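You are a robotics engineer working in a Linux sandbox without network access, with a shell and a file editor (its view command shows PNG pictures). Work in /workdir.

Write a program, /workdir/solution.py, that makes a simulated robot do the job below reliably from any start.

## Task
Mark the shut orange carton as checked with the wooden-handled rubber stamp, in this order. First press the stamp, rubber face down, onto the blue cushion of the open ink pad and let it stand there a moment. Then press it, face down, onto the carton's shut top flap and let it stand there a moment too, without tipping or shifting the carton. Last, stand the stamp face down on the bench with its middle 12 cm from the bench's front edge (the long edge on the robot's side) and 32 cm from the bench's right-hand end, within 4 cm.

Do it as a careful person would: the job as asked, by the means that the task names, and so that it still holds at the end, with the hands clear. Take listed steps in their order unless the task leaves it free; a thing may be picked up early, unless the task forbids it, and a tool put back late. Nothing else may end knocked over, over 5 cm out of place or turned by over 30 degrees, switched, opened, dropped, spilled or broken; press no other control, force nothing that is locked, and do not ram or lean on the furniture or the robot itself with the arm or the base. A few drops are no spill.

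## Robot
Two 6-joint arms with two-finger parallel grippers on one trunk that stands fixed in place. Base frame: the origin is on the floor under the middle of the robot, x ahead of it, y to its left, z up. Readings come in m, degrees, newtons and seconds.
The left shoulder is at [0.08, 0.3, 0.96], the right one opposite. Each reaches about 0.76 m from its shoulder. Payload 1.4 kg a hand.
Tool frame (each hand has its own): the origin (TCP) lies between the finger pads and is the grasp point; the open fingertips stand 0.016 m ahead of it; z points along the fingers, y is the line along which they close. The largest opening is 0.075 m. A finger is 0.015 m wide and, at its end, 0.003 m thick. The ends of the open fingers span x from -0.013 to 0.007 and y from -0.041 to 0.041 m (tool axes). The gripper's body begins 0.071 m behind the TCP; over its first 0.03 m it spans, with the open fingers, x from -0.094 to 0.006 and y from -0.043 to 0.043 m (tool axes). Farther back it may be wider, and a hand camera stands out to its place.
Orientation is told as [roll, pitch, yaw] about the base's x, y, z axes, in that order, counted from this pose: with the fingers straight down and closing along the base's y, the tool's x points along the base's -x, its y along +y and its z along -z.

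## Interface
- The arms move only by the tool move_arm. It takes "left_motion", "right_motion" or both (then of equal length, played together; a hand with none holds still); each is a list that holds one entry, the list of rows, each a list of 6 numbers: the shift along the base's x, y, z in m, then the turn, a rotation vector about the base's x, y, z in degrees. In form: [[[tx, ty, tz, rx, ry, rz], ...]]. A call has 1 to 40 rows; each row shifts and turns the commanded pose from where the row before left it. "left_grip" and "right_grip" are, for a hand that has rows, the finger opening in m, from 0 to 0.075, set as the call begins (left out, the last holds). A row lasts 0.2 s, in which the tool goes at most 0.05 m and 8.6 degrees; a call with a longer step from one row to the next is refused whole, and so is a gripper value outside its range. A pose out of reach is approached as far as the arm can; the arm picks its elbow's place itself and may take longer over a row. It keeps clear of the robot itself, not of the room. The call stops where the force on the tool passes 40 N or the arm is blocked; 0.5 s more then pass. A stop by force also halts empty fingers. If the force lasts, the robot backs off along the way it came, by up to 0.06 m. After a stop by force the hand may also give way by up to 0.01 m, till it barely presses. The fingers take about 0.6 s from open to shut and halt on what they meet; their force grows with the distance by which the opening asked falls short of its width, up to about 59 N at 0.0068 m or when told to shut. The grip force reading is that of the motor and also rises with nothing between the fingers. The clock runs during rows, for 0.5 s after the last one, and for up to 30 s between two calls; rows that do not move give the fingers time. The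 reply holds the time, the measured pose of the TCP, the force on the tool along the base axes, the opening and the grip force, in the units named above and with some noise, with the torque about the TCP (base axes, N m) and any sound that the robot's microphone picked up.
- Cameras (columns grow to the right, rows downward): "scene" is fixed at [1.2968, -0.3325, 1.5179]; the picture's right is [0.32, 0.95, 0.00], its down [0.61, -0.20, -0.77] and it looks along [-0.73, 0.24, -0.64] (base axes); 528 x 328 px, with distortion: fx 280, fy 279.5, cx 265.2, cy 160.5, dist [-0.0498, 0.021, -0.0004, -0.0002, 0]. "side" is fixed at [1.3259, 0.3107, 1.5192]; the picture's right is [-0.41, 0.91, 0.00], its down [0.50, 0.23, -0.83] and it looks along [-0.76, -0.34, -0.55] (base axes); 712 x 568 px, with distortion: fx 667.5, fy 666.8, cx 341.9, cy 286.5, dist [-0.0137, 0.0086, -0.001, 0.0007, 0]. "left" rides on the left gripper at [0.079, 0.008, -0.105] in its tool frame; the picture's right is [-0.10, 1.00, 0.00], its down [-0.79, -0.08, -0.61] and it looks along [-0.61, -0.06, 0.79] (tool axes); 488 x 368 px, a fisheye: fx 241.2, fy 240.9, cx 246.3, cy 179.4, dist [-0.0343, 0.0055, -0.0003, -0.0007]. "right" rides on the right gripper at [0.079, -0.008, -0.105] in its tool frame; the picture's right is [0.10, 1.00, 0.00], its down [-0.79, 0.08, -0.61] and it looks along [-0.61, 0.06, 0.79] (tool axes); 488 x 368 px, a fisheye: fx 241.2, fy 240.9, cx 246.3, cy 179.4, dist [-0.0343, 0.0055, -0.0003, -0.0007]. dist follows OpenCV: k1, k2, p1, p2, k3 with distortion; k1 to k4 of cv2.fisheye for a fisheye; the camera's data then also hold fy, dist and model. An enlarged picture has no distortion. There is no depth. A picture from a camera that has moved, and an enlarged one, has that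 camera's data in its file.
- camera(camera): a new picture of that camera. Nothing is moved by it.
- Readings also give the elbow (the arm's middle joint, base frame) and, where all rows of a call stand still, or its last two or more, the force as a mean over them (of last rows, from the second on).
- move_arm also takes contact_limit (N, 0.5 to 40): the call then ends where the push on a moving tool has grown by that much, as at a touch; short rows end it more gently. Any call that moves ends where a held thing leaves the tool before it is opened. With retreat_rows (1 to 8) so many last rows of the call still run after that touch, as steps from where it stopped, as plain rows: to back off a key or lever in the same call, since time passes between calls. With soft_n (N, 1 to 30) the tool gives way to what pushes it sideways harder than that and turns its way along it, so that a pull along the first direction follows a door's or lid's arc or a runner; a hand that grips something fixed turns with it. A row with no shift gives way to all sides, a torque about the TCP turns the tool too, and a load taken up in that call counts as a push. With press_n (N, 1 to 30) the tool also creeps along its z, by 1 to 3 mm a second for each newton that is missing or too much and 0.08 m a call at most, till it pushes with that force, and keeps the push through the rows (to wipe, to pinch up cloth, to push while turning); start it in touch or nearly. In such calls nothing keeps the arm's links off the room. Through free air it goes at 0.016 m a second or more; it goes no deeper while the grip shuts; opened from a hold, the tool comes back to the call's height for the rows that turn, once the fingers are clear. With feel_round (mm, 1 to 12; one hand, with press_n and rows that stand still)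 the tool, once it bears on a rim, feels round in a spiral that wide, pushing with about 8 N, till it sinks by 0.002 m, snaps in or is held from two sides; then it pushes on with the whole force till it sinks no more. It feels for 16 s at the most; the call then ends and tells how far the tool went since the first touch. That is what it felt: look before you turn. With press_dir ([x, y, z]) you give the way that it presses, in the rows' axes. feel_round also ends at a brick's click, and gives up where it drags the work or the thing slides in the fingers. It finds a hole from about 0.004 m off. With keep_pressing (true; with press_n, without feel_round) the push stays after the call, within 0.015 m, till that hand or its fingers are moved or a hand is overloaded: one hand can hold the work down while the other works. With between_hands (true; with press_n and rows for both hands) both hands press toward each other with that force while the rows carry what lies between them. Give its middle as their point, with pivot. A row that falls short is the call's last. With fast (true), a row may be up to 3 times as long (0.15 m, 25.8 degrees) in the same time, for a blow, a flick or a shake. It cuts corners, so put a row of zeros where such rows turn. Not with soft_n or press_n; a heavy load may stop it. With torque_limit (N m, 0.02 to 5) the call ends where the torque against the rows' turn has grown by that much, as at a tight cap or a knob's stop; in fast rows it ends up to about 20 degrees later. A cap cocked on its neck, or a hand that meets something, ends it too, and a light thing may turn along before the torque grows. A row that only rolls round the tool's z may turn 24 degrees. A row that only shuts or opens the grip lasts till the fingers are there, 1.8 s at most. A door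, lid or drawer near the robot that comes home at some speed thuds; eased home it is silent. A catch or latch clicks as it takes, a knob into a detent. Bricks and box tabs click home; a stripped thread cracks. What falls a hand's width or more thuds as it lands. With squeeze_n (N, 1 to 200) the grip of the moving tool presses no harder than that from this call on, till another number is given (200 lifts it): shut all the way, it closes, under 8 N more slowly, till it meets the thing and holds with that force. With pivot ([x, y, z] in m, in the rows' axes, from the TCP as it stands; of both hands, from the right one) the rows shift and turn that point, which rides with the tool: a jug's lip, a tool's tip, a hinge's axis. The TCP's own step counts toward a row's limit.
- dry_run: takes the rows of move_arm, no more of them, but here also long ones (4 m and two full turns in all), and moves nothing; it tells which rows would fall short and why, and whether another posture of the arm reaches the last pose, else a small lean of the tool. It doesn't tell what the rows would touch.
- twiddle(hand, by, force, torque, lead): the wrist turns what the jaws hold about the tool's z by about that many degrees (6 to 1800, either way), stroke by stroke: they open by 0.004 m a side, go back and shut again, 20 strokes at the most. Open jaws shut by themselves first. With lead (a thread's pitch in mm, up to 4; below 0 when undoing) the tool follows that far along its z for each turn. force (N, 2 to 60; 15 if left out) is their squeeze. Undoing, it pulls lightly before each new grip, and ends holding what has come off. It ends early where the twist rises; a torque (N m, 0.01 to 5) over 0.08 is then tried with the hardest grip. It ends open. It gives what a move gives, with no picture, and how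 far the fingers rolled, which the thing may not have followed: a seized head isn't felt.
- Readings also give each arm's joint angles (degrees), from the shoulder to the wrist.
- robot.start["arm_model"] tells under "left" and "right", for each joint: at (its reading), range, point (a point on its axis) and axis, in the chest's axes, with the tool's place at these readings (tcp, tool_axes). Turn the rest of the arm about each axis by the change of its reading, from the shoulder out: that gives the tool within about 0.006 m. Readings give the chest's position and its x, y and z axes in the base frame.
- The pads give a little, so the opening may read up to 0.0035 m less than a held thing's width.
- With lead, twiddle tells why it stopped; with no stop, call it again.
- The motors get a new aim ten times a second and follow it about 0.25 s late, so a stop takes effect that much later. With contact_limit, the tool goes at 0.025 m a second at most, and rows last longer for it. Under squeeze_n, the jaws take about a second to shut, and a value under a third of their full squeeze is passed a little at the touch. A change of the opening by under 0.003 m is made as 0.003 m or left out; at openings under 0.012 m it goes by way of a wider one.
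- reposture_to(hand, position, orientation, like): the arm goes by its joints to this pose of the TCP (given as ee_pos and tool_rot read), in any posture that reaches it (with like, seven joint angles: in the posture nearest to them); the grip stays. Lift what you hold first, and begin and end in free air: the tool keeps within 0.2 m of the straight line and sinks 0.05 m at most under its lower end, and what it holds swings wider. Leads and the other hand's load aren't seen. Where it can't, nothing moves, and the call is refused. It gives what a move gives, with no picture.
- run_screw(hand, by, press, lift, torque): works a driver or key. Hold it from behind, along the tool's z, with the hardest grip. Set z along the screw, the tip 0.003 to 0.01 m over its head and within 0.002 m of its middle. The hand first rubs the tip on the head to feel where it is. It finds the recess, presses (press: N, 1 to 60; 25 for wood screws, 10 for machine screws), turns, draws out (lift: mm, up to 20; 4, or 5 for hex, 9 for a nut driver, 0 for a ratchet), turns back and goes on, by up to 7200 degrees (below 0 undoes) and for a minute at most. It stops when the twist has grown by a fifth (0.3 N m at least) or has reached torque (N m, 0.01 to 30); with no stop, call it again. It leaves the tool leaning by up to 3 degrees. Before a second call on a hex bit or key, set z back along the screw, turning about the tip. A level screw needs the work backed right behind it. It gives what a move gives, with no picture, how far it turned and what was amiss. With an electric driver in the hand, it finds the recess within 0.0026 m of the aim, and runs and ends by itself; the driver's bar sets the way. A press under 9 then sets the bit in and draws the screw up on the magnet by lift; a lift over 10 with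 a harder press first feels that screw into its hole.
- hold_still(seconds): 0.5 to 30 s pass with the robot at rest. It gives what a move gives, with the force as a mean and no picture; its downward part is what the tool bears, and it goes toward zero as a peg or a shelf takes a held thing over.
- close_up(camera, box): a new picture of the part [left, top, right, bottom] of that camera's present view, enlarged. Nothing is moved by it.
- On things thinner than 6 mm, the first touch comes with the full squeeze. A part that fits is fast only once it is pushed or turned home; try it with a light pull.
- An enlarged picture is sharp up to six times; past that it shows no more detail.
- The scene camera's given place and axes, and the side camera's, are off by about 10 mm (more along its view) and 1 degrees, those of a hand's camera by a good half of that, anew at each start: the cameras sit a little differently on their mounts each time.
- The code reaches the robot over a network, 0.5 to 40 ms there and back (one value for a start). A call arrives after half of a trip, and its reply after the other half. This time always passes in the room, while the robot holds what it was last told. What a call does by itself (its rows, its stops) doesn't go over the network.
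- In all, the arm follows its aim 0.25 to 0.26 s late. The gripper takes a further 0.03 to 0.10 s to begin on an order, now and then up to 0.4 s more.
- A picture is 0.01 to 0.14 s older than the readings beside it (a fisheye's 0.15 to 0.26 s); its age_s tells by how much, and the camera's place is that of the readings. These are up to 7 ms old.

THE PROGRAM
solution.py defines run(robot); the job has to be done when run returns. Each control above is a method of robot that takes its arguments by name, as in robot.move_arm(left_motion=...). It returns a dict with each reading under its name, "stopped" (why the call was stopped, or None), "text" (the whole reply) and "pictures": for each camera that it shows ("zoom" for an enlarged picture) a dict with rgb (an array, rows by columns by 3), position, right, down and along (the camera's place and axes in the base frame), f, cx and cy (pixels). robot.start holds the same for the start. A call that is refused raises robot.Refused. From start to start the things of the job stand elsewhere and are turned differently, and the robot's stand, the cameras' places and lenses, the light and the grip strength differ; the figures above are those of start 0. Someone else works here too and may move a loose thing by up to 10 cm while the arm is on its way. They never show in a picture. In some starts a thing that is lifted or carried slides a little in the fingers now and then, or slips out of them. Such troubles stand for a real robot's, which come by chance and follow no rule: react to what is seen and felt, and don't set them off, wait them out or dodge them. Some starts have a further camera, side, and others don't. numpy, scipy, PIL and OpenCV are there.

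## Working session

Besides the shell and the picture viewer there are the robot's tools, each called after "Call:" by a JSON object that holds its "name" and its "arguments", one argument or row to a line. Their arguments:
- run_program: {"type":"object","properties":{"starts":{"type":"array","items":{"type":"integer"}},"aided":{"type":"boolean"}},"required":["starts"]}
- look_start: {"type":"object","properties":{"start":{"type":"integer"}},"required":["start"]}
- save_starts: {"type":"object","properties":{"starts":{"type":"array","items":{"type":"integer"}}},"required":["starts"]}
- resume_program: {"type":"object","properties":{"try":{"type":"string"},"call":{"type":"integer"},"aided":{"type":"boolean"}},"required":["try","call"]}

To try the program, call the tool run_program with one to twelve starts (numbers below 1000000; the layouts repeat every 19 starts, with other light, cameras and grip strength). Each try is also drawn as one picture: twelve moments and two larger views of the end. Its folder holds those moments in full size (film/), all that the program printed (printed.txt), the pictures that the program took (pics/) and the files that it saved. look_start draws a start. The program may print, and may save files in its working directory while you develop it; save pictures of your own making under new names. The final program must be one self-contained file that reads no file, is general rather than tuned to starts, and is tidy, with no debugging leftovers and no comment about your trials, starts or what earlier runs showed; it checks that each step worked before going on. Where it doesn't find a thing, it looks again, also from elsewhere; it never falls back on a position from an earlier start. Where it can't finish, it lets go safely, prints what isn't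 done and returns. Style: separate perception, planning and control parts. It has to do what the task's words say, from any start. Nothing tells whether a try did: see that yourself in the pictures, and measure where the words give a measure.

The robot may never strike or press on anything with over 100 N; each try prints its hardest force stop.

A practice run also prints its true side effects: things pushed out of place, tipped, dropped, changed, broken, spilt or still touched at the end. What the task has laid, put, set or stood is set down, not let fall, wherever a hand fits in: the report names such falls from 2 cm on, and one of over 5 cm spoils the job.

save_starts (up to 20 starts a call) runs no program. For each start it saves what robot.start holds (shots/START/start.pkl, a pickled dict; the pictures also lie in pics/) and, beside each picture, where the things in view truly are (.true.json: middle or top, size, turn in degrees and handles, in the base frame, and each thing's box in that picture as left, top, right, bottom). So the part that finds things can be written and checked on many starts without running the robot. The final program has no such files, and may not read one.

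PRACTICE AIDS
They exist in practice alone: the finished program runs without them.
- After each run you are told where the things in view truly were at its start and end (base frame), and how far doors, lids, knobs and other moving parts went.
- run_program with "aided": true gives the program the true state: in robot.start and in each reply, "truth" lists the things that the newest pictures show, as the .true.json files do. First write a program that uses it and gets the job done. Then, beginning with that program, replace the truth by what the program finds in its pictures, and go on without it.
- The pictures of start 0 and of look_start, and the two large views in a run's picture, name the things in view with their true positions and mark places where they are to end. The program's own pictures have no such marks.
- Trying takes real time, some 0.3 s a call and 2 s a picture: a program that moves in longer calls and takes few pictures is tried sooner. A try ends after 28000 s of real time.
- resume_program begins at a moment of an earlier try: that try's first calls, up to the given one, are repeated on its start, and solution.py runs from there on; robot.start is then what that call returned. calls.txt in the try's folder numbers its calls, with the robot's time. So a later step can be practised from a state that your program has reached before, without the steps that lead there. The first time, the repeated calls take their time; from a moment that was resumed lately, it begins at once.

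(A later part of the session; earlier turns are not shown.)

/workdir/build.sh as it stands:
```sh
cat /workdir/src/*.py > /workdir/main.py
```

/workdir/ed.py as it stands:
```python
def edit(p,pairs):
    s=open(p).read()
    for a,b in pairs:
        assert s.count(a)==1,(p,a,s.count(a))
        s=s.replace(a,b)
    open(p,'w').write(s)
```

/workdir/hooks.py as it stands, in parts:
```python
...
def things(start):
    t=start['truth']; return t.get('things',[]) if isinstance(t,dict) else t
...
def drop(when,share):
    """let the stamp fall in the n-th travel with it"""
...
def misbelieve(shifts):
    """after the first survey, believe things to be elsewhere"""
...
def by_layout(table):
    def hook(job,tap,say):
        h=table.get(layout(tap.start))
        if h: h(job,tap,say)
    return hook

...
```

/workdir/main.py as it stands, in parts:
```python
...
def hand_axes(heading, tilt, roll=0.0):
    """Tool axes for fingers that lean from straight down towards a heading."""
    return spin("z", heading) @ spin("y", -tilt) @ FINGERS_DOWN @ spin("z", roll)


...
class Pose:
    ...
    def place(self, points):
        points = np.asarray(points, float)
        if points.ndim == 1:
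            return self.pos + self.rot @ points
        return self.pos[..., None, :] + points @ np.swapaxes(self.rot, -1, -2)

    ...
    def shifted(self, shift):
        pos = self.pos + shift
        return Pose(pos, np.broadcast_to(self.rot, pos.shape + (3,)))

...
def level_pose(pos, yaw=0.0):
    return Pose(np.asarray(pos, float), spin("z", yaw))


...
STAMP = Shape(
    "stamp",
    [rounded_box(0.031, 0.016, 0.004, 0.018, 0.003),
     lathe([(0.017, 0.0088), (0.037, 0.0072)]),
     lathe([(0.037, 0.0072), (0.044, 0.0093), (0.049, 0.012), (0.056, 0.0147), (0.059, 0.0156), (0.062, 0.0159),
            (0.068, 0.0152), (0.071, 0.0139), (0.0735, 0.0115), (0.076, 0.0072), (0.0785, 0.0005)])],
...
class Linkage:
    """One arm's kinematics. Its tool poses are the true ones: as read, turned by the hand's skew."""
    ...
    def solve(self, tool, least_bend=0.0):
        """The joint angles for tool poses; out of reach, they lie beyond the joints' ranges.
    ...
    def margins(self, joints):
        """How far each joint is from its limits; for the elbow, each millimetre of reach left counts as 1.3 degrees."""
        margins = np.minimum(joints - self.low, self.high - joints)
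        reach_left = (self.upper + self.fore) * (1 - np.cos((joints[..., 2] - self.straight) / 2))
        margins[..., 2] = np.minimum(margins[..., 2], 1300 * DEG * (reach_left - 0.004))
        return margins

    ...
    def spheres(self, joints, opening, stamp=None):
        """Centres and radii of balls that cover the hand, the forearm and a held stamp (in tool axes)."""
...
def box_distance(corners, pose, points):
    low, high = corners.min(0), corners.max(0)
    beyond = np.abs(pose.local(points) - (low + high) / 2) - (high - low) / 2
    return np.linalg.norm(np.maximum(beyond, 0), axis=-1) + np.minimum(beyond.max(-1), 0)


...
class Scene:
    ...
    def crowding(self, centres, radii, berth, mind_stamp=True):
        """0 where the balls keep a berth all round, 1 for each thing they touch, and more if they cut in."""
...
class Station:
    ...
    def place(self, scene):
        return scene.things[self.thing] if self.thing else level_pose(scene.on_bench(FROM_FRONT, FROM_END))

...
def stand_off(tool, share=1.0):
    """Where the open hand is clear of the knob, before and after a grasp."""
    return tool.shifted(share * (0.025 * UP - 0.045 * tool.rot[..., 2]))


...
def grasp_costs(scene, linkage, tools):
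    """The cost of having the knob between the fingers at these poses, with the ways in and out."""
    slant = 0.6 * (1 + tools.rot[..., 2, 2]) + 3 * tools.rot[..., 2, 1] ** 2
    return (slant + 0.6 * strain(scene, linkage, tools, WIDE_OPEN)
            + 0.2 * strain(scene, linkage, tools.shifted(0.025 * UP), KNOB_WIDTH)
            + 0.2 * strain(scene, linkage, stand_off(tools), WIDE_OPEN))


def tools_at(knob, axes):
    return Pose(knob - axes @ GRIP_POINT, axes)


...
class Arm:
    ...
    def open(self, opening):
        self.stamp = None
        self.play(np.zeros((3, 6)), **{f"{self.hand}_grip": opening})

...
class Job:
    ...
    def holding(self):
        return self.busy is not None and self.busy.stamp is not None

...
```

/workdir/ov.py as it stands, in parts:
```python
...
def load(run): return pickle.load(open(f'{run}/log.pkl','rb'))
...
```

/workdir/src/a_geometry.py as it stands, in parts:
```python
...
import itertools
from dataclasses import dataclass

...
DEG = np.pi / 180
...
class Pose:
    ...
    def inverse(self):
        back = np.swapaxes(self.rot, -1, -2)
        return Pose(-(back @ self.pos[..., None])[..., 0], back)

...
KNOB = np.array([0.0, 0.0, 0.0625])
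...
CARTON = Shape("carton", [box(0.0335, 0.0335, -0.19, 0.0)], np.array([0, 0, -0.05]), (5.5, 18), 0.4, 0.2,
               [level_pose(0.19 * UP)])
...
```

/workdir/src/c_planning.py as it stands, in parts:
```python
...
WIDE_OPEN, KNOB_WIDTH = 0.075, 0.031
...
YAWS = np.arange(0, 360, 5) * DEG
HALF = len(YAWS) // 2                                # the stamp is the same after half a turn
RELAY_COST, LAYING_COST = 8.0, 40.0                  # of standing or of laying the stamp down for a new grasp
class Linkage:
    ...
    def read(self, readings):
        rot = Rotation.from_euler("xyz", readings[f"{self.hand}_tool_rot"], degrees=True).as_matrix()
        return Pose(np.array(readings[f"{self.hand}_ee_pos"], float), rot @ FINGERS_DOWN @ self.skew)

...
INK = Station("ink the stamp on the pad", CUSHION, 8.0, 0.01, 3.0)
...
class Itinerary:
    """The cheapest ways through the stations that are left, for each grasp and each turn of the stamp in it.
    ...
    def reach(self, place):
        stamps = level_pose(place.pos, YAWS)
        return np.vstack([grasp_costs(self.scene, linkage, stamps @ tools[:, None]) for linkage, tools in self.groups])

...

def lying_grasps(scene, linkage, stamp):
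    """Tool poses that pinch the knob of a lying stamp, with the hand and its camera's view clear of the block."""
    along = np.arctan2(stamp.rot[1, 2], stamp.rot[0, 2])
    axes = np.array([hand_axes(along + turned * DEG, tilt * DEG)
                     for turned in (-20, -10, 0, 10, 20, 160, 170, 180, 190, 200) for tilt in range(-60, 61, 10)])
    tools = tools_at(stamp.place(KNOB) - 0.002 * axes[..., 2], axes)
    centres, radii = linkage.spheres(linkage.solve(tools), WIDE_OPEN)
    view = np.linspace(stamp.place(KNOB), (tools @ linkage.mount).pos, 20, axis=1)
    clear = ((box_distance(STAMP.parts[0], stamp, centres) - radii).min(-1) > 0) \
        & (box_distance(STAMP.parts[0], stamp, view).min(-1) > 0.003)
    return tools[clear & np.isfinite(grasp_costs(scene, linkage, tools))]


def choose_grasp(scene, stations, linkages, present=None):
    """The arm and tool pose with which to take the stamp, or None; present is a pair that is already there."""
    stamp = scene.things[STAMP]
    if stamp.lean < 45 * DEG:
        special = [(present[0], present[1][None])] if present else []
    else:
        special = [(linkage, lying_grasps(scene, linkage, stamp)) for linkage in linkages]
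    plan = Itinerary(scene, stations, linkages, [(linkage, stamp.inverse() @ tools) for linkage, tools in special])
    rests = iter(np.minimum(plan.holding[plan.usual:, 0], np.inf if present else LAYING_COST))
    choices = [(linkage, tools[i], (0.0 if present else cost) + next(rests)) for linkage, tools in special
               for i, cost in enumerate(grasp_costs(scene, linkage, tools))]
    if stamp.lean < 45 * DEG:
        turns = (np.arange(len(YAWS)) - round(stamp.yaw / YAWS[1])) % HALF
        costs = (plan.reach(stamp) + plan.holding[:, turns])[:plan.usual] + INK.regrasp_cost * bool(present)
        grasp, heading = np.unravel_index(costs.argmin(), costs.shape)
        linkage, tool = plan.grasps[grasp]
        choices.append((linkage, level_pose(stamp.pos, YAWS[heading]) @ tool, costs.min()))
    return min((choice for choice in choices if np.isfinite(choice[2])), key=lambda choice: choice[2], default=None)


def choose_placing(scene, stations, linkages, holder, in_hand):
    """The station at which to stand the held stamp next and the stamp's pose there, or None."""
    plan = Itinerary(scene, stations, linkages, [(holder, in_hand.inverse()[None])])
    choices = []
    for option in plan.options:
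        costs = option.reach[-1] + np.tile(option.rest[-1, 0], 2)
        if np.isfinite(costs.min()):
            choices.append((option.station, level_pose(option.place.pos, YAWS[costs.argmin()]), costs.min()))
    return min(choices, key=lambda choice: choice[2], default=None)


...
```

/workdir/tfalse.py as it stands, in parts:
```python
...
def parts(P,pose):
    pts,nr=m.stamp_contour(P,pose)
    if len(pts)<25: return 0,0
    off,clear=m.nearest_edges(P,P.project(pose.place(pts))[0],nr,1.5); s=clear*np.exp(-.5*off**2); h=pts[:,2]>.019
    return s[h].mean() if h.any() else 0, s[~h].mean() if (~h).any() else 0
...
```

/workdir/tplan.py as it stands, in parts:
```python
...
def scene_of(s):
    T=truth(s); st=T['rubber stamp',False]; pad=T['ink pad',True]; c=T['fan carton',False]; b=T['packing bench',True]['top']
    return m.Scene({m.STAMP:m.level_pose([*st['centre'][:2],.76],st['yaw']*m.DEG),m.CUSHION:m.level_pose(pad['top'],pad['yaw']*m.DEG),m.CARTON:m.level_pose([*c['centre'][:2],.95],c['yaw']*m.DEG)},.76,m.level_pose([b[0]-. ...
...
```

```bash
cd /workdir && cat > t9d.py <<'E'
import main as m, pickle, numpy as np, sys
from tplan import scene_of,desc
np.set_printoptions(precision=0,suppress=True,linewidth=160)
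for s,p,h in ((9,(.5,.12),29),(10,(.49,.06),-68),(8,(.49,.08),94)):
    start=pickle.load(open(f'shots/{s}/start.pkl','rb')); Ls=[m.Linkage(start,h) for h in m.HANDS]; sc=scene_of(s)
    st=m.level_pose([*p,.76],(h+90)*m.DEG)@m.STAMP.rests[2]; sc.things[m.STAMP]=st
    along=np.arctan2(st.rot[1,2],st.rot[0,2]); print('along',along/m.DEG,Ls[0].low/m.DEG,Ls[0].high/m.DEG)
    for L in Ls:
      for turned in (0,180):
        for tilt in range(-60,61,10):
            ax=m.hand_axes(along+turned*m.DEG,tilt*m.DEG); t=m.tools_at(st.place(m.KNOB)-.002*ax[:,2],ax); q=L.solve(t); c,r=L.spheres(q,.075)
            mg=[L.margins(L.solve(x)).min()/m.DEG for x in (t,t.shifted(.025*m.UP),m.stand_off(t))]
            if mg[0]<-5: continue
            view=np.linspace(st.place(m.KNOB),(t@L.mount).pos,20)
            print(L.hand,turned,tilt,q/m.DEG,np.array(mg),'block',round(1000*(m.box_distance(m.STAMP.parts[0],st,c)-r).min()),'view',round(1000*m.box_distance(m.STAMP.parts[0],st,view).min()),'crowd',round(float(sc.crowding(c,r,.025,False)),2),'bench',round(1000*(c[:,2]-r-.76).min()),m.grasp_costs(sc,L,t[None]))
E
python t9d.py
```

```text
along 28.999999999999996 [-148.  -88.   19.  -88.    2. -118.] [173. 118. 175.  88. 178. 118.]
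left 0 10 [16. 67. 45. 60. 97. 45.] [20. 15.  9.] block 30 view 18 crowd 4.45 bench 1 [inf]
left 0 20 [ 19.  58.  64.  44. 105.  46.] [44. 40. 34.] block 26 view 10 crowd 4.57 bench 1 [inf]
left 0 30 [ 21.  53.  77.  30. 113.  46.] [58. 54. 49.] block 22 view 2 crowd 4.65 bench 1 [inf]
left 0 40 [ 24.  49.  88.  17. 121.  45.] [57. 57. 56.] block 18 view -5 crowd 4.68 bench 1 [inf]
left 0 50 [ 27.  48.  96.   2. 129.  43.] [49. 49. 47.] block 11 view -6 crowd 4.66 bench 1 [inf]
left 0 60 [ 29.  49. 103. -14. 137.  39.] [41. 41. 38.] block 3 view -5 crowd 7.59 bench -25 [inf]
right 0 50 [-45.  72.  50.   9.  78. -10.] [27. 27. 48.] block 11 view -6 crowd 4.66 bench 1 [inf]
right 0 60 [-45.  68.  66. -13.  76.  -8.] [48. 48. 64.] block 3 view -6 crowd 7.59 bench -25 [inf]
along -68.0 [-148.  -88.   19.  -88.    2. -118.] [173. 118. 175.  88. 178. 118.]
left 0 20 [ 32.  64.  53.  47.  78. -34.] [34. 29. 32.] block 26 view 10 crowd 4.57 bench 1 [inf]
left 0 30 [ 30.  56.  71.  28.  72. -34.] [53. 51. 52.] block 22 view 3 crowd 4.65 bench 1 [inf]
left 0 40 [ 28.  51.  85.  11.  66. -33.] [64. 64. 62.] block 18 view -5 crowd 4.68 bench 1 [inf]
left 0 50 [ 26.  49.  95.  -6.  59. -30.] [57. 57. 55.] block 11 view -6 crowd 4.66 bench 1 [inf]
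left 0 60 [ 24.  50. 103. -24.  53. -26.] [51. 51. 48.] block 3 view -5 crowd 7.59 bench -25 [inf]
right 0 -30 [-21.  83.  24.  73. 120. -89.] [-3. -5. -5.] block 30 view 42 crowd 5.85 bench 4 [inf]
right 0 -20 [-24.  81.  24.  74. 110. -92.] [-2. -5. -5.] block 31 view 37 crowd 4.94 bench 3 [inf]
right 180 30 [-28.  80.  22.  75. 120.  83.] [-3. -5. -5.] block 36 view 45 crowd 5.04 bench 1 [inf]
right 180 40 [-25.  78.  27.  71. 130.  86.] [-0. -4. -5.] block 35 view 45 crowd 5.22 bench 1 [inf]
right 180 50 [-23.  81.  26.  72. 140.  89.] [-1. -4. -5.] block 35 view 45 crowd 6.16 bench 1 [inf]
along 94.0 [-148.  -88.   19.  -88.    2. -118.] [173. 118. 175.  88. 178. 118.]
left 0 -60 [-1. 59. 95. 21. 30. 96.] [22. 22. 28.] block 30 view 44 crowd 9.31 bench -17 [inf]
left 0 -50 [ 1. 54. 96. 24. 40. 97.] [21. 21. 28.] block 30 view 44 crowd 4.9 bench -1 [inf]
left 0 -40 [ 3. 51. 96. 28. 50. 99.] [19. 19. 24.] block 30 view 44 crowd 3.43 bench 5 [inf]
left 0 -30 [  6.  48.  95.  32.  60. 101.] [17. 17. 20.] block 30 view 42 crowd 3.67 bench 4 [inf]
left 0 -20 [  9.  47.  92.  36.  71. 104.] [14. 14. 17.] block 31 view 37 crowd 3.89 bench 3 [inf]
left 0 -10 [ 12.  47.  89.  42.  80. 107.] [11. 11. 12.] block 31 view 31 crowd 4.11 bench 3 [inf]
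left 0 0 [ 16.  48.  83.  49.  90. 110.] [8. 8. 8.] block 32 view 25 crowd 4.23 bench 2 [inf]
left 0 10 [ 19.  51.  77.  56.  99. 114.] [4. 4. 3.] block 30 view 17 crowd 4.25 bench 1 [inf]
left 0 20 [ 23.  56.  68.  65. 108. 118.] [-0. -0. -2.] block 26 view 10 crowd 4.26 bench 1 [inf]
left 180 -20 [ 30.  70.  46.  75. 106. -54.] [13.  9. -6.] block -2 view 44 crowd 3.89 bench 3 [inf]
left 180 -10 [ 28.  61.  60.  64.  99. -58.] [24. 20. 11.] block 6 view 44 crowd 4.01 bench 3 [inf]
left 180 0 [ 25.  55.  70.  55.  90. -61.] [33. 29. 21.] block 14 view 44 crowd 4.07 bench 2 [inf]
left 180 10 [ 21.  50.  78.  47.  81. -64.] [41. 37. 29.] block 21 view 44 crowd 4.13 bench 1 [inf]
left 180 20 [ 18.  47.  85.  40.  71. -67.] [48. 43. 36.] block 29 view 44 crowd 4.18 bench 1 [inf]
left 180 30 [ 14.  45.  90.  34.  62. -69.] [49. 49. 41.] block 36 view 44 crowd 4.22 bench 1 [inf]
left 180 40 [ 11.  45.  94.  29.  52. -71.] [47. 47. 42.] block 35 view 44 crowd 4.25 bench 1 [inf]
left 180 50 [  7.  46.  97.  24.  41. -73.] [39. 39. 38.] block 35 view 44 crowd 4.26 bench 1 [inf]
left 180 60 [  4.  48.  99.  19.  31. -74.] [29. 29. 28.] block 34 view 44 crowd 7.26 bench -25 [inf]
right 0 40 [-40.  79.  29.  46. 121.  46.] [ 1. -2. 10.] block 18 view -5 crowd 4.25 bench 1 [inf]
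right 0 50 [-38.  70.  52.  25. 129.  44.] [32. 30. 40.] block 11 view -6 crowd 4.23 bench 1 [inf]
right 0 60 [-36.  67.  64.   6. 137.  39.] [41. 41. 38.] block 3 view -6 crowd 7.19 bench -25 [inf]
```

```bash
cd /workdir && python - <<'E'
from ed import edit
s=open('src/c_planning.py').read()
a=s.index('def lying_grasps'); b=s.index('def choose_placing')
s=s[:a]+'''def lying_grasps(scene, linkage, stamp):
    """Tool poses that pinch the knob of a lying stamp, and their costs.

    The hand and its camera's view keep clear of the stamp's block. If need be, the fingers may brush the pad.
    """
    along = np.arctan2(stamp.rot[1, 2], stamp.rot[0, 2])
    axes = np.array([hand_axes(along + turned * DEG, tilt * DEG)
                     for turned in (-20, -10, 0, 10, 20, 160, 170, 180, 190, 200) for tilt in range(-60, 61, 10)])
    tools = tools_at(stamp.place(KNOB) - 0.002 * axes[..., 2], axes)
    centres, radii = linkage.spheres(linkage.solve(tools), WIDE_OPEN)
    view = np.linspace(stamp.place(KNOB), (tools @ linkage.mount).pos, 20, axis=1)
    without_pad = replace(scene, things={CARTON: scene.things[CARTON]})
    costs = np.minimum(grasp_costs(scene, linkage, tools), 10 + grasp_costs(without_pad, linkage, tools))
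    usable = (np.isfinite(costs) & ((box_distance(STAMP.parts[0], stamp, centres) - radii).min(-1) > 0)
              & (box_distance(STAMP.parts[0], stamp, view).min(-1) > 0.003))
    return tools[usable], costs[usable]


def choose_grasp(scene, stations, linkages, present=None):
    """The arm and tool pose with which to take the stamp, or None; present is a pair that is already there."""
    stamp = scene.things[STAMP]
    standing = stamp.lean < 45 * DEG
    if standing:
        special = [(present[0], present[1][None], [0.0])] if present else []
    else:
        special = [(linkage, *lying_grasps(scene, linkage, stamp)) for linkage in linkages]
    plan = Itinerary(scene, stations, linkages, [(linkage, stamp.inverse() @ tools) for linkage, tools, _ in special])
    rests = iter(np.minimum(plan.holding[plan.usual:, 0], np.inf if standing else LAYING_COST))
    choices = [(linkage, tools[i], cost + next(rests))
               for linkage, tools, costs in special for i, cost in enumerate(costs)]
    if standing:
        turns = (np.arange(len(YAWS)) - round(stamp.yaw / YAWS[1])) % HALF
        costs = (plan.reach(stamp) + plan.holding[:, turns])[:plan.usual] + INK.regrasp_cost * bool(present)
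        grasp, heading = np.unravel_index(costs.argmin(), costs.shape)
        linkage, tool = plan.grasps[grasp]
        choices.append((linkage, level_pose(stamp.pos, YAWS[heading]) @ tool, costs.min()))
    return min((choice for choice in choices if np.isfinite(choice[2])), key=lambda choice: choice[2], default=None)


'''+s[b:]
open('src/c_planning.py','w').write(s)
edit('src/a_geometry.py',[('from dataclasses import dataclass','from dataclasses import dataclass, replace')])
E
sh build.sh; (OMP_NUM_THREADS=1 python t9c.py 1 > v/p1.txt & OMP_NUM_THREADS=1 python t9c.py 2 > v/p2.txt; wait); cat v/p1.txt v/p2.txt | grep "NONE\|LAY"
cat > solution.py <<'E'
import sys; sys.path.insert(0,'/workdir')
import devrun, hooks, main as m
def run(robot):
    devrun.run(robot, hook=hooks.by_layout({
      0:hooks.misbelieve({m.STAMP:(.06,-.07,30)}), 1:hooks.misbelieve({m.CUSHION:(-.05,.08,25)}), 2:hooks.misbelieve({m.CARTON:(.03,-.09,20)}),
      3:hooks.misbelieve({m.STAMP:(-.08,.03,-20),m.CUSHION:(.02,-.03,10)}), 9:hooks.drop(2,.3), 16:hooks.drop(2,.3)}))
E
```

```text
9 [50. 12.] lean 90 handle 29 carton [ 55. -16.] left tilt 20 yroll 0 q [18. 56. 68. 38. 99. 25.] 54 LAY left tilt 65 yroll 23 q [ 36.  38. 125. -48.  87. -27.] lean 44
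12 [52.  3.] lean 90 handle -21 carton [ 55. -16.] NONE
15 [50. 19.] lean 90 handle 11 carton [ 50. -16.] left tilt 10 yroll 0 q [11. 64. 52. 56. 95. 32.] 44 LAY left tilt 65 yroll -23 q [ 29.  34. 129. -45.  62.  11.] lean 38
16 [46. -2.] lean 90 handle -26 carton [ 45. -16.] right tilt 10 yroll 0 q [-37.  66.  52.  61.  80.  98.] 56 LAY right tilt 60 yroll 0 q [-65.  56.  88.  45.  30.  80.] lean 44
15 [49. 13.] lean 90 handle -22 carton [ 50. -16.] left tilt 20 yroll 0 q [21. 57. 67. 36. 90. -1.] 54 LAY left tilt 65 yroll 23 q [ 39.  33. 136. -54.  85. -27.] lean 51
4 [34. 15.] lean 108 handle 156 carton [ 45. -16.] left tilt 20 yroll 0 q [ 28.  10. 147.   3.  84. -16.] 45 LAY left tilt 60 yroll 0 q [21. 54. 90. 43. 30. 83.] lean 34
12 [55. 15.] lean 90 handle -23 carton [ 55. -16.] NONE
8 [ 44. -11.] lean 90 handle -140 carton [ 45. -21.] NONE
4 [61.  1.] lean 90 handle 32 carton [ 45. -16.] NONE
5 [65.  3.] lean 90 handle 57 carton [ 50. -16.] NONE
17 [61. 14.] lean 108 handle -60 carton [ 45. -16.] NONE
10 [46. 20.] lean 90 handle 25 carton [ 45. -16.] left tilt 0 yroll 0 q [ 8. 62. 56. 61. 90. 23.] 44 LAY left tilt 65 yroll 23 q [ 43.  27. 145. -57.  84. -28.] lean 29
```

Call:
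{"name": "run_program", "arguments": {
  "starts": [0,1,2,3,9,16],
  "aided": true
}}

```text
start 0: the program ran to its end; ended at 227 s after 136 calls; force stops 0; side effects: none; picture: runs/022_start0/film.png
truly, at the start (base frame, m): rubber stamp middle [0.396, 0.196, 0.799], turned 32.0 degrees; ink pad top [0.606, 0.03, 0.774], turned -74.0 degrees; carton flap middle [0.447, -0.11, 0.95], turned to -0.0 degrees (shut 0.0, open 150.0); packing bench top [0.61, 0.05, 0.76], turned -90.0 degrees; fan carton middle [0.45, -0.11, 0.855], turned -90.0 degrees; trim strip middle [0.615, 0.29, 0.801], turned 0.0 degrees; finished hand fan middle [0.626, 0.29, 0.783], turned 0.0 degrees; trim strip middle [0.615, 0.465, 0.801], turned 0.0 degrees; finished hand fan middle [0.626, 0.465, 0.783], turned 0.0 degrees; batch card middle [0.62, -0.12, 0.76], turned -90.0 degrees; fan head middle [0.714, 0.29, 0.788], turned to 0.0 degrees (shut 0.0, open 80.0); ink pad middle [0.641, 0.04, 0.768], turned -74.0 degrees; fan head middle [0.714, 0.465, 0.788], turned to 0.0 degrees (shut 0.0, open 80.0); battery cell middle [0.755, 0.395, 0.792], turned -90.0 degrees; battery cell middle [0.782, 0.388, 0.792], turned -90.0 degrees; handle shell middle [0.765, 0.475, 0.766], turned -86.0 degrees
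truly, at the end (base frame, m): rubber stamp middle [0.377, 0.063, 0.799], turned -60.0 degrees; ink pad top [0.606, 0.03, 0.774], turned -74.0 degrees; carton flap middle [0.447, -0.11, 0.95], turned to -0.0 degrees (shut 0.0, open 150.0); packing bench top [0.61, 0.05, 0.76], turned -90.0 degrees; fan carton middle [0.45, -0.11, 0.855], turned -90.0 degrees; trim strip middle [0.615, 0.465, 0.801], turned 0.0 degrees
truly, parts that move: carton flap turns from 0 (shut) to 150 (open) degrees: -0 at the start, -0 to -0 on the way, -0 at the end; fan head turns from 0 (shut) to 80 (open) degrees: 0 at the start, 0 to 0 on the way, 0 at the end; fan head turns from 0 (shut) to 80 (open) degrees: 0 at the start, 0 to 0 on the way, 0 at the end; fan head turns from 0 (shut) to 80 (open) degrees: 0 at the start, 0 to 0 on the way, 0 at the end; fan impeller turns from 0 (shut) to 360 (open) degrees: 0 at the start, 0 to 0 on the way, 0 at the end
[25] Setback: the stamp isn't where it was.
[136] The carton is stamped, and the stamp stands at its place.
[136] END t 226.9 cpu 27.2

start 1: the program ran to its end; ended at 201 s after 122 calls; force stops 0; side effects: none; picture: runs/022_start1/film.png
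truly, at the start (base frame, m): rubber stamp middle [0.543, 0.223, 0.799], turned -178.0 degrees; ink pad top [0.647, 0.022, 0.774], turned -151.0 degrees; carton flap middle [0.497, -0.16, 0.95], turned to -0.0 degrees (shut 0.0, open 150.0); packing bench top [0.66, 0.0, 0.76], turned -90.0 degrees; fan carton middle [0.5, -0.16, 0.855], turned -90.0 degrees; trim strip middle [0.665, 0.24, 0.801], turned 0.0 degrees; trim strip middle [0.665, 0.415, 0.801], turned 0.0 degrees; finished hand fan middle [0.676, 0.24, 0.783], turned 0.0 degrees; finished hand fan middle [0.676, 0.415, 0.783], turned 0.0 degrees; batch card middle [0.67, -0.17, 0.76], turned -90.0 degrees; fan head middle [0.764, 0.24, 0.788], turned to 0.0 degrees (shut 0.0, open 80.0); fan impeller middle [0.765, 0.408, 0.788], turned to 0.0 degrees (shut 0.0, open 360.0); fan head middle [0.764, 0.415, 0.788], turned to 0.0 degrees (shut 0.0, open 80.0); ink pad middle [0.664, -0.01, 0.768], turned -151.0 degrees; battery cell middle [0.805, 0.345, 0.792], turned -90.0 degrees
truly, at the end (base frame, m): rubber stamp middle [0.425, 0.008, 0.799], turned 174.0 degrees; ink pad top [0.647, 0.022, 0.774], turned -152.0 degrees; carton flap middle [0.498, -0.16, 0.95], turned to -0.0 degrees (shut 0.0, open 150.0); packing bench top [0.66, 0.0, 0.76], turned -90.0 degrees; fan carton middle [0.501, -0.16, 0.855], turned -90.0 degrees
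truly, parts that move: carton flap turns from 0 (shut) to 150 (open) degrees: -0 at the start, -0 to -0 on the way, -0 at the end; fan head turns from 0 (shut) to 80 (open) degrees: 0 at the start, 0 to 0 on the way, 0 at the end; fan impeller turns from 0 (shut) to 360 (open) degrees: 0 at the start, 0 to 0 on the way, 0 at the end; fan head turns from 0 (shut) to 80 (open) degrees: 0 at the start, 0 to 0 on the way, 0 at the end; fan head turns from 0 (shut) to 80 (open) degrees: 0 at the start, 0 to 0 on the way, 0 at the end; fan button slides from 0 (shut) to 1 (open) mm: -0 at the start, -0 to -0 on the way, -0 at the end; top pedestal drawer slides from 0 (shut) to 455 (open) mm: 0 at the start, 0 to 0 on the way, 0 at the end
[38] Setback: the ink pad has been moved.
[122] The carton is stamped, and the stamp stands at its place.
[122] END t 200.7 cpu 24.7

start 2: the program ran to its end; ended at 217 s after 126 calls; force stops 0; side effects: none; picture: runs/022_start2/film.png
truly, at the start (base frame, m): rubber stamp middle [0.449, 0.188, 0.799], turned 124.0 degrees; ink pad top [0.668, 0.036, 0.774], turned 131.0 degrees; carton flap middle [0.497, -0.21, 0.95], turned to -0.0 degrees (shut 0.0, open 150.0); packing bench top [0.66, -0.05, 0.76], turned -90.0 degrees; fan carton middle [0.5, -0.21, 0.855], turned -90.0 degrees; trim strip middle [0.665, 0.365, 0.801], turned 0.0 degrees; trim strip middle [0.665, 0.19, 0.801], turned 0.0 degrees; finished hand fan middle [0.676, 0.365, 0.783], turned 0.0 degrees; finished hand fan middle [0.676, 0.19, 0.783], turned 0.0 degrees; fan impeller middle [0.765, 0.358, 0.788], turned to 0.0 degrees (shut 0.0, open 360.0); fan head middle [0.764, 0.365, 0.788], turned to 0.0 degrees (shut 0.0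, open 80.0); fan head middle [0.764, 0.19, 0.788], turned to 0.0 degrees (shut 0.0, open 80.0); ink pad middle [0.641, 0.012, 0.768], turned 131.0 degrees; batch card middle [0.67, -0.22, 0.76], turned -90.0 degrees; battery cell middle [0.805, 0.295, 0.792], turned -90.0 degrees; handle shell middle [0.815, 0.375, 0.766], turned -86.0 degrees
truly, at the end (base frame, m): rubber stamp middle [0.42, -0.039, 0.799], turned 96.0 degrees; ink pad top [0.668, 0.036, 0.774], turned 131.0 degrees; carton flap middle [0.497, -0.21, 0.95], turned to -0.0 degrees (shut 0.0, open 150.0); packing bench top [0.66, -0.05, 0.76], turned -90.0 degrees; fan carton middle [0.5, -0.21, 0.855], turned -90.0 degrees
truly, parts that move: carton flap turns from 0 (shut) to 150 (open) degrees: -0 at the start, -0 to -0 on the way, -0 at the end; fan impeller turns from 0 (shut) to 360 (open) degrees: 0 at the start, 0 to 0 on the way, 0 at the end; fan head turns from 0 (shut) to 80 (open) degrees: 0 at the start, 0 to 0 on the way, 0 at the end; fan head turns from 0 (shut) to 80 (open) degrees: 0 at the start, 0 to 0 on the way, 0 at the end; fan head turns from 0 (shut) to 80 (open) degrees: 0 at the start, 0 to 0 on the way, 0 at the end
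[66] Setback: the carton has been moved.
[126] The carton is stamped, and the stamp stands at its place.
[126] END t 216.9 cpu 32.0

start 3: the program ran to its end; ended at 187 s after 110 calls; force stops 0; side effects: none; picture: runs/022_start3/film.png
truly, at the start (base frame, m): rubber stamp middle [0.587, 0.186, 0.799], turned -79.0 degrees; ink pad top [0.511, 0.006, 0.774], turned -7.0 degrees; carton flap middle [0.447, -0.11, 0.95], turned to -0.0 degrees (shut 0.0, open 150.0); packing bench top [0.61, 0.05, 0.76], turned -90.0 degrees; fan carton middle [0.45, -0.11, 0.855], turned -90.0 degrees; trim strip middle [0.615, 0.29, 0.801], turned 0.0 degrees; finished hand fan middle [0.626, 0.29, 0.783], turned 0.0 degrees; trim strip middle [0.615, 0.465, 0.801], turned 0.0 degrees; finished hand fan middle [0.626, 0.465, 0.783], turned 0.0 degrees; batch card middle [0.62, -0.12, 0.76], turned -90.0 degrees; ink pad middle [0.516, 0.042, 0.768], turned -7.0 degrees; fan head middle [0.714, 0.29, 0.788], turned to 0.0 degrees (shut 0.0, open 80.0); fan head middle [0.714, 0.465, 0.788], turned to 0.0 degrees (shut 0.0, open 80.0); battery cell middle [0.755, 0.395, 0.792], turned -90.0 degrees; battery cell middle [0.782, 0.388, 0.792], turned -90.0 degrees; handle shell middle [0.765, 0.475, 0.766], turned -86.0 degrees
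truly, at the end (base frame, m): rubber stamp middle [0.387, 0.058, 0.799], turned -136.0 degrees; ink pad top [0.512, 0.006, 0.774], turned -7.0 degrees; carton flap middle [0.447, -0.111, 0.95], turned to -0.0 degrees (shut 0.0, open 150.0); packing bench top [0.61, 0.05, 0.76], turned -90.0 degrees; fan carton middle [0.45, -0.111, 0.855], turned -90.0 degrees; trim strip middle [0.615, 0.465, 0.801], turned 0.0 degrees
truly, parts that move: carton flap turns from 0 (shut) to 150 (open) degrees: -0 at the start, -0 to -0 on the way, -0 at the end; fan head turns from 0 (shut) to 80 (open) degrees: 0 at the start, 0 to 0 on the way, 0 at the end; fan head turns from 0 (shut) to 80 (open) degrees: 0 at the start, 0 to 0 on the way, 0 at the end; fan head turns from 0 (shut) to 80 (open) degrees: 0 at the start, 0 to 0 on the way, 0 at the end; fan impeller turns from 0 (shut) to 360 (open) degrees: 0 at the start, 0 to 0 on the way, 0 at the end; top pedestal drawer slides from 0 (shut) to 455 (open) mm: 0 at the start, 0 to 0 on the way, 0 at the end
[25] Setback: the stamp has been moved.
[110] The carton is stamped, and the stamp stands at its place.
[110] END t 187.2 cpu 23.9

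start 9: the program ran to its end; ended at 315 s after 176 calls; force stops 0; side effects: stamp tipped; stamp was dropped, not set down; picture: runs/022_start9/film.png
truly, at the start (base frame, m): rubber stamp middle [0.466, 0.218, 0.799], turned 43.0 degrees; ink pad top [0.642, 0.034, 0.774], turned -121.0 degrees; carton flap middle [0.547, -0.16, 0.95], turned to -0.0 degrees (shut 0.0, open 150.0); packing bench top [0.71, 0.0, 0.76], turned -90.0 degrees; fan carton middle [0.55, -0.16, 0.855], turned -90.0 degrees; trim strip middle [0.715, 0.24, 0.801], turned 0.0 degrees; trim strip middle [0.715, 0.415, 0.801], turned 0.0 degrees; finished hand fan middle [0.726, 0.24, 0.783], turned 0.0 degrees; finished hand fan middle [0.726, 0.415, 0.783], turned 0.0 degrees; batch card middle [0.72, -0.17, 0.76], turned -90.0 degrees; ink pad middle [0.673, 0.015, 0.768], turned -121.0 degrees; fan head middle [0.814, 0.24, 0.788], turned to 0.0 degrees (shut 0.0, open 80.0); fan impeller middle [0.815, 0.233, 0.788], turned to 0.0 degrees (shut 0.0, open 360.0); fan impeller middle [0.815, 0.408, 0.788], turned to 0.0 degrees (shut 0.0, open 360.0); fan head middle [0.814, 0.415, 0.788], turned to 0.0 degrees (shut 0.0, open 80.0)
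truly, at the end (base frame, m): rubber stamp middle [0.728, 0.16, 0.782], turned -135.0 degrees; ink pad top [0.642, 0.034, 0.774], turned -121.0 degrees; carton flap middle [0.547, -0.16, 0.95], turned to -0.0 degrees (shut 0.0, open 150.0); packing bench top [0.71, 0.0, 0.76], turned -90.0 degrees
truly, parts that move: carton flap turns from 0 (shut) to 150 (open) degrees: -0 at the start, -0 to -0 on the way, -0 at the end; fan head turns from 0 (shut) to 80 (open) degrees: 0 at the start, 0 to 0 on the way, 0 at the end; fan impeller turns from 0 (shut) to 360 (open) degrees: 0 at the start, 0 to 0 on the way, 0 at the end; fan impeller turns from 0 (shut) to 360 (open) degrees: 0 at the start, 0 to 0 on the way, 0 at the end; fan head turns from 0 (shut) to 80 (open) degrees: 0 at the start, 0 to 0 on the way, 0 at the end; fan head turns from 0 (shut) to 80 (open) degrees: 0 at the start, 0 to 0 on the way, 0 at the end; fan impeller turns from 0 (shut) to 360 (open) degrees: 0 at the start, 0 to 0 on the way, 0 at the end; top pedestal drawer slides from 0 (shut) to 455 (open) mm: 0 at the start, 0 to 0 on the way, 0 at the end
[62] DROP from [618.  20. 914.]
[63] SOUND heard: thud
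[64] Setback: the stamp has slipped out of the fingers.
[80] Setback: no grasp leads on from where the stamp is.
[92] Setback: no grasp leads on from where the stamp is.
[104] Setback: no grasp leads on from where the stamp is.
[116] Setback: no grasp leads on from where the stamp is.
[128] Setback: no grasp leads on from where the stamp is.
[140] Setback: no grasp leads on from where the stamp is.
[152] Setback: no grasp leads on from where the stamp is.
[164] Setback: no grasp leads on from where the stamp is.
[176] Setback: no grasp leads on from where the stamp is.
[176] Not done: stamp the carton; stand the stamp at its place on the bench.
[176] END t 314.9 cpu 59.2

start 16: the program ran to its end; ended at 249 s after 148 calls; force stops 0; side effects: none; picture: runs/022_start16/film.png
truly, at the start (base frame, m): rubber stamp middle [0.513, 0.177, 0.799], turned -32.0 degrees; ink pad top [0.516, 0.088, 0.774], turned -172.0 degrees; carton flap middle [0.447, -0.16, 0.95], turned to -0.0 degrees (shut 0.0, open 150.0); packing bench top [0.61, 0.0, 0.76], turned -90.0 degrees; fan carton middle [0.45, -0.16, 0.855], turned -90.0 degrees; trim strip middle [0.615, 0.24, 0.801], turned 0.0 degrees; finished hand fan middle [0.626, 0.24, 0.783], turned 0.0 degrees; trim strip middle [0.615, 0.415, 0.801], turned 0.0 degrees; fan button middle [0.642, 0.252, 0.784], slid to -0.0 (shut 0.0, open 0.001); finished hand fan middle [0.626, 0.415, 0.783], turned 0.0 degrees; ink pad middle [0.521, 0.052, 0.768], turned -172.0 degrees; batch card middle [0.62, -0.17, 0.76], turned -90.0 degrees; fan head middle [0.714, 0.24, 0.788], turned to 0.0 degrees (shut 0.0, open 80.0); fan head middle [0.714, 0.415, 0.788], turned to 0.0 degrees (shut 0.0,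 open 80.0); battery cell middle [0.755, 0.345, 0.792], turned -90.0 degrees; battery cell middle [0.782, 0.338, 0.792], turned -90.0 degrees
truly, at the end (base frame, m): rubber stamp middle [0.377, 0.006, 0.799], turned 31.0 degrees; ink pad top [0.516, 0.088, 0.774], turned -172.0 degrees; carton flap middle [0.447, -0.16, 0.95], turned to -0.0 degrees (shut 0.0, open 150.0); packing bench top [0.61, 0.0, 0.76], turned -90.0 degrees; fan carton middle [0.45, -0.16, 0.855], turned -91.0 degrees; trim strip middle [0.615, 0.415, 0.801], turned 0.0 degrees
truly, parts that move: carton flap turns from 0 (shut) to 150 (open) degrees: -0 at the start, -0 to -0 on the way, -0 at the end; fan button slides from 0 (shut) to 1 (open) mm: -0 at the start, -0 to -0 on the way, -0 at the end; fan head turns from 0 (shut) to 80 (open) degrees: 0 at the start, 0 to 0 on the way, 0 at the end; fan head turns from 0 (shut) to 80 (open) degrees: 0 at the start, 0 to 0 on the way, 0 at the end; fan head turns from 0 (shut) to 80 (open) degrees: 0 at the start, 0 to 0 on the way, 0 at the end; fan impeller turns from 0 (shut) to 360 (open) degrees: 0 at the start, 0 to 0 on the way, 0 at the end; middle pedestal drawer slides from 0 (shut) to 455 (open) mm: 0 at the start, 0 to 0 on the way, 0 at the end
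[56] DROP from [523.  91. 891.]
[57] SOUND heard: thud
[58] Setback: the stamp has slipped out of the fingers.
[148] The carton is stamped, and the stamp stands at its place.
[148] END t 248.9 cpu 28.3
```

```bash
cd /workdir && sh build.sh && cp main.py solution.py && wc solution.py && ls runs | tail -8
```

```text
 1578  9128 78686 solution.py
020_start103
021_start100
022_start0
022_start1
022_start16
022_start2
022_start3
022_start9
```

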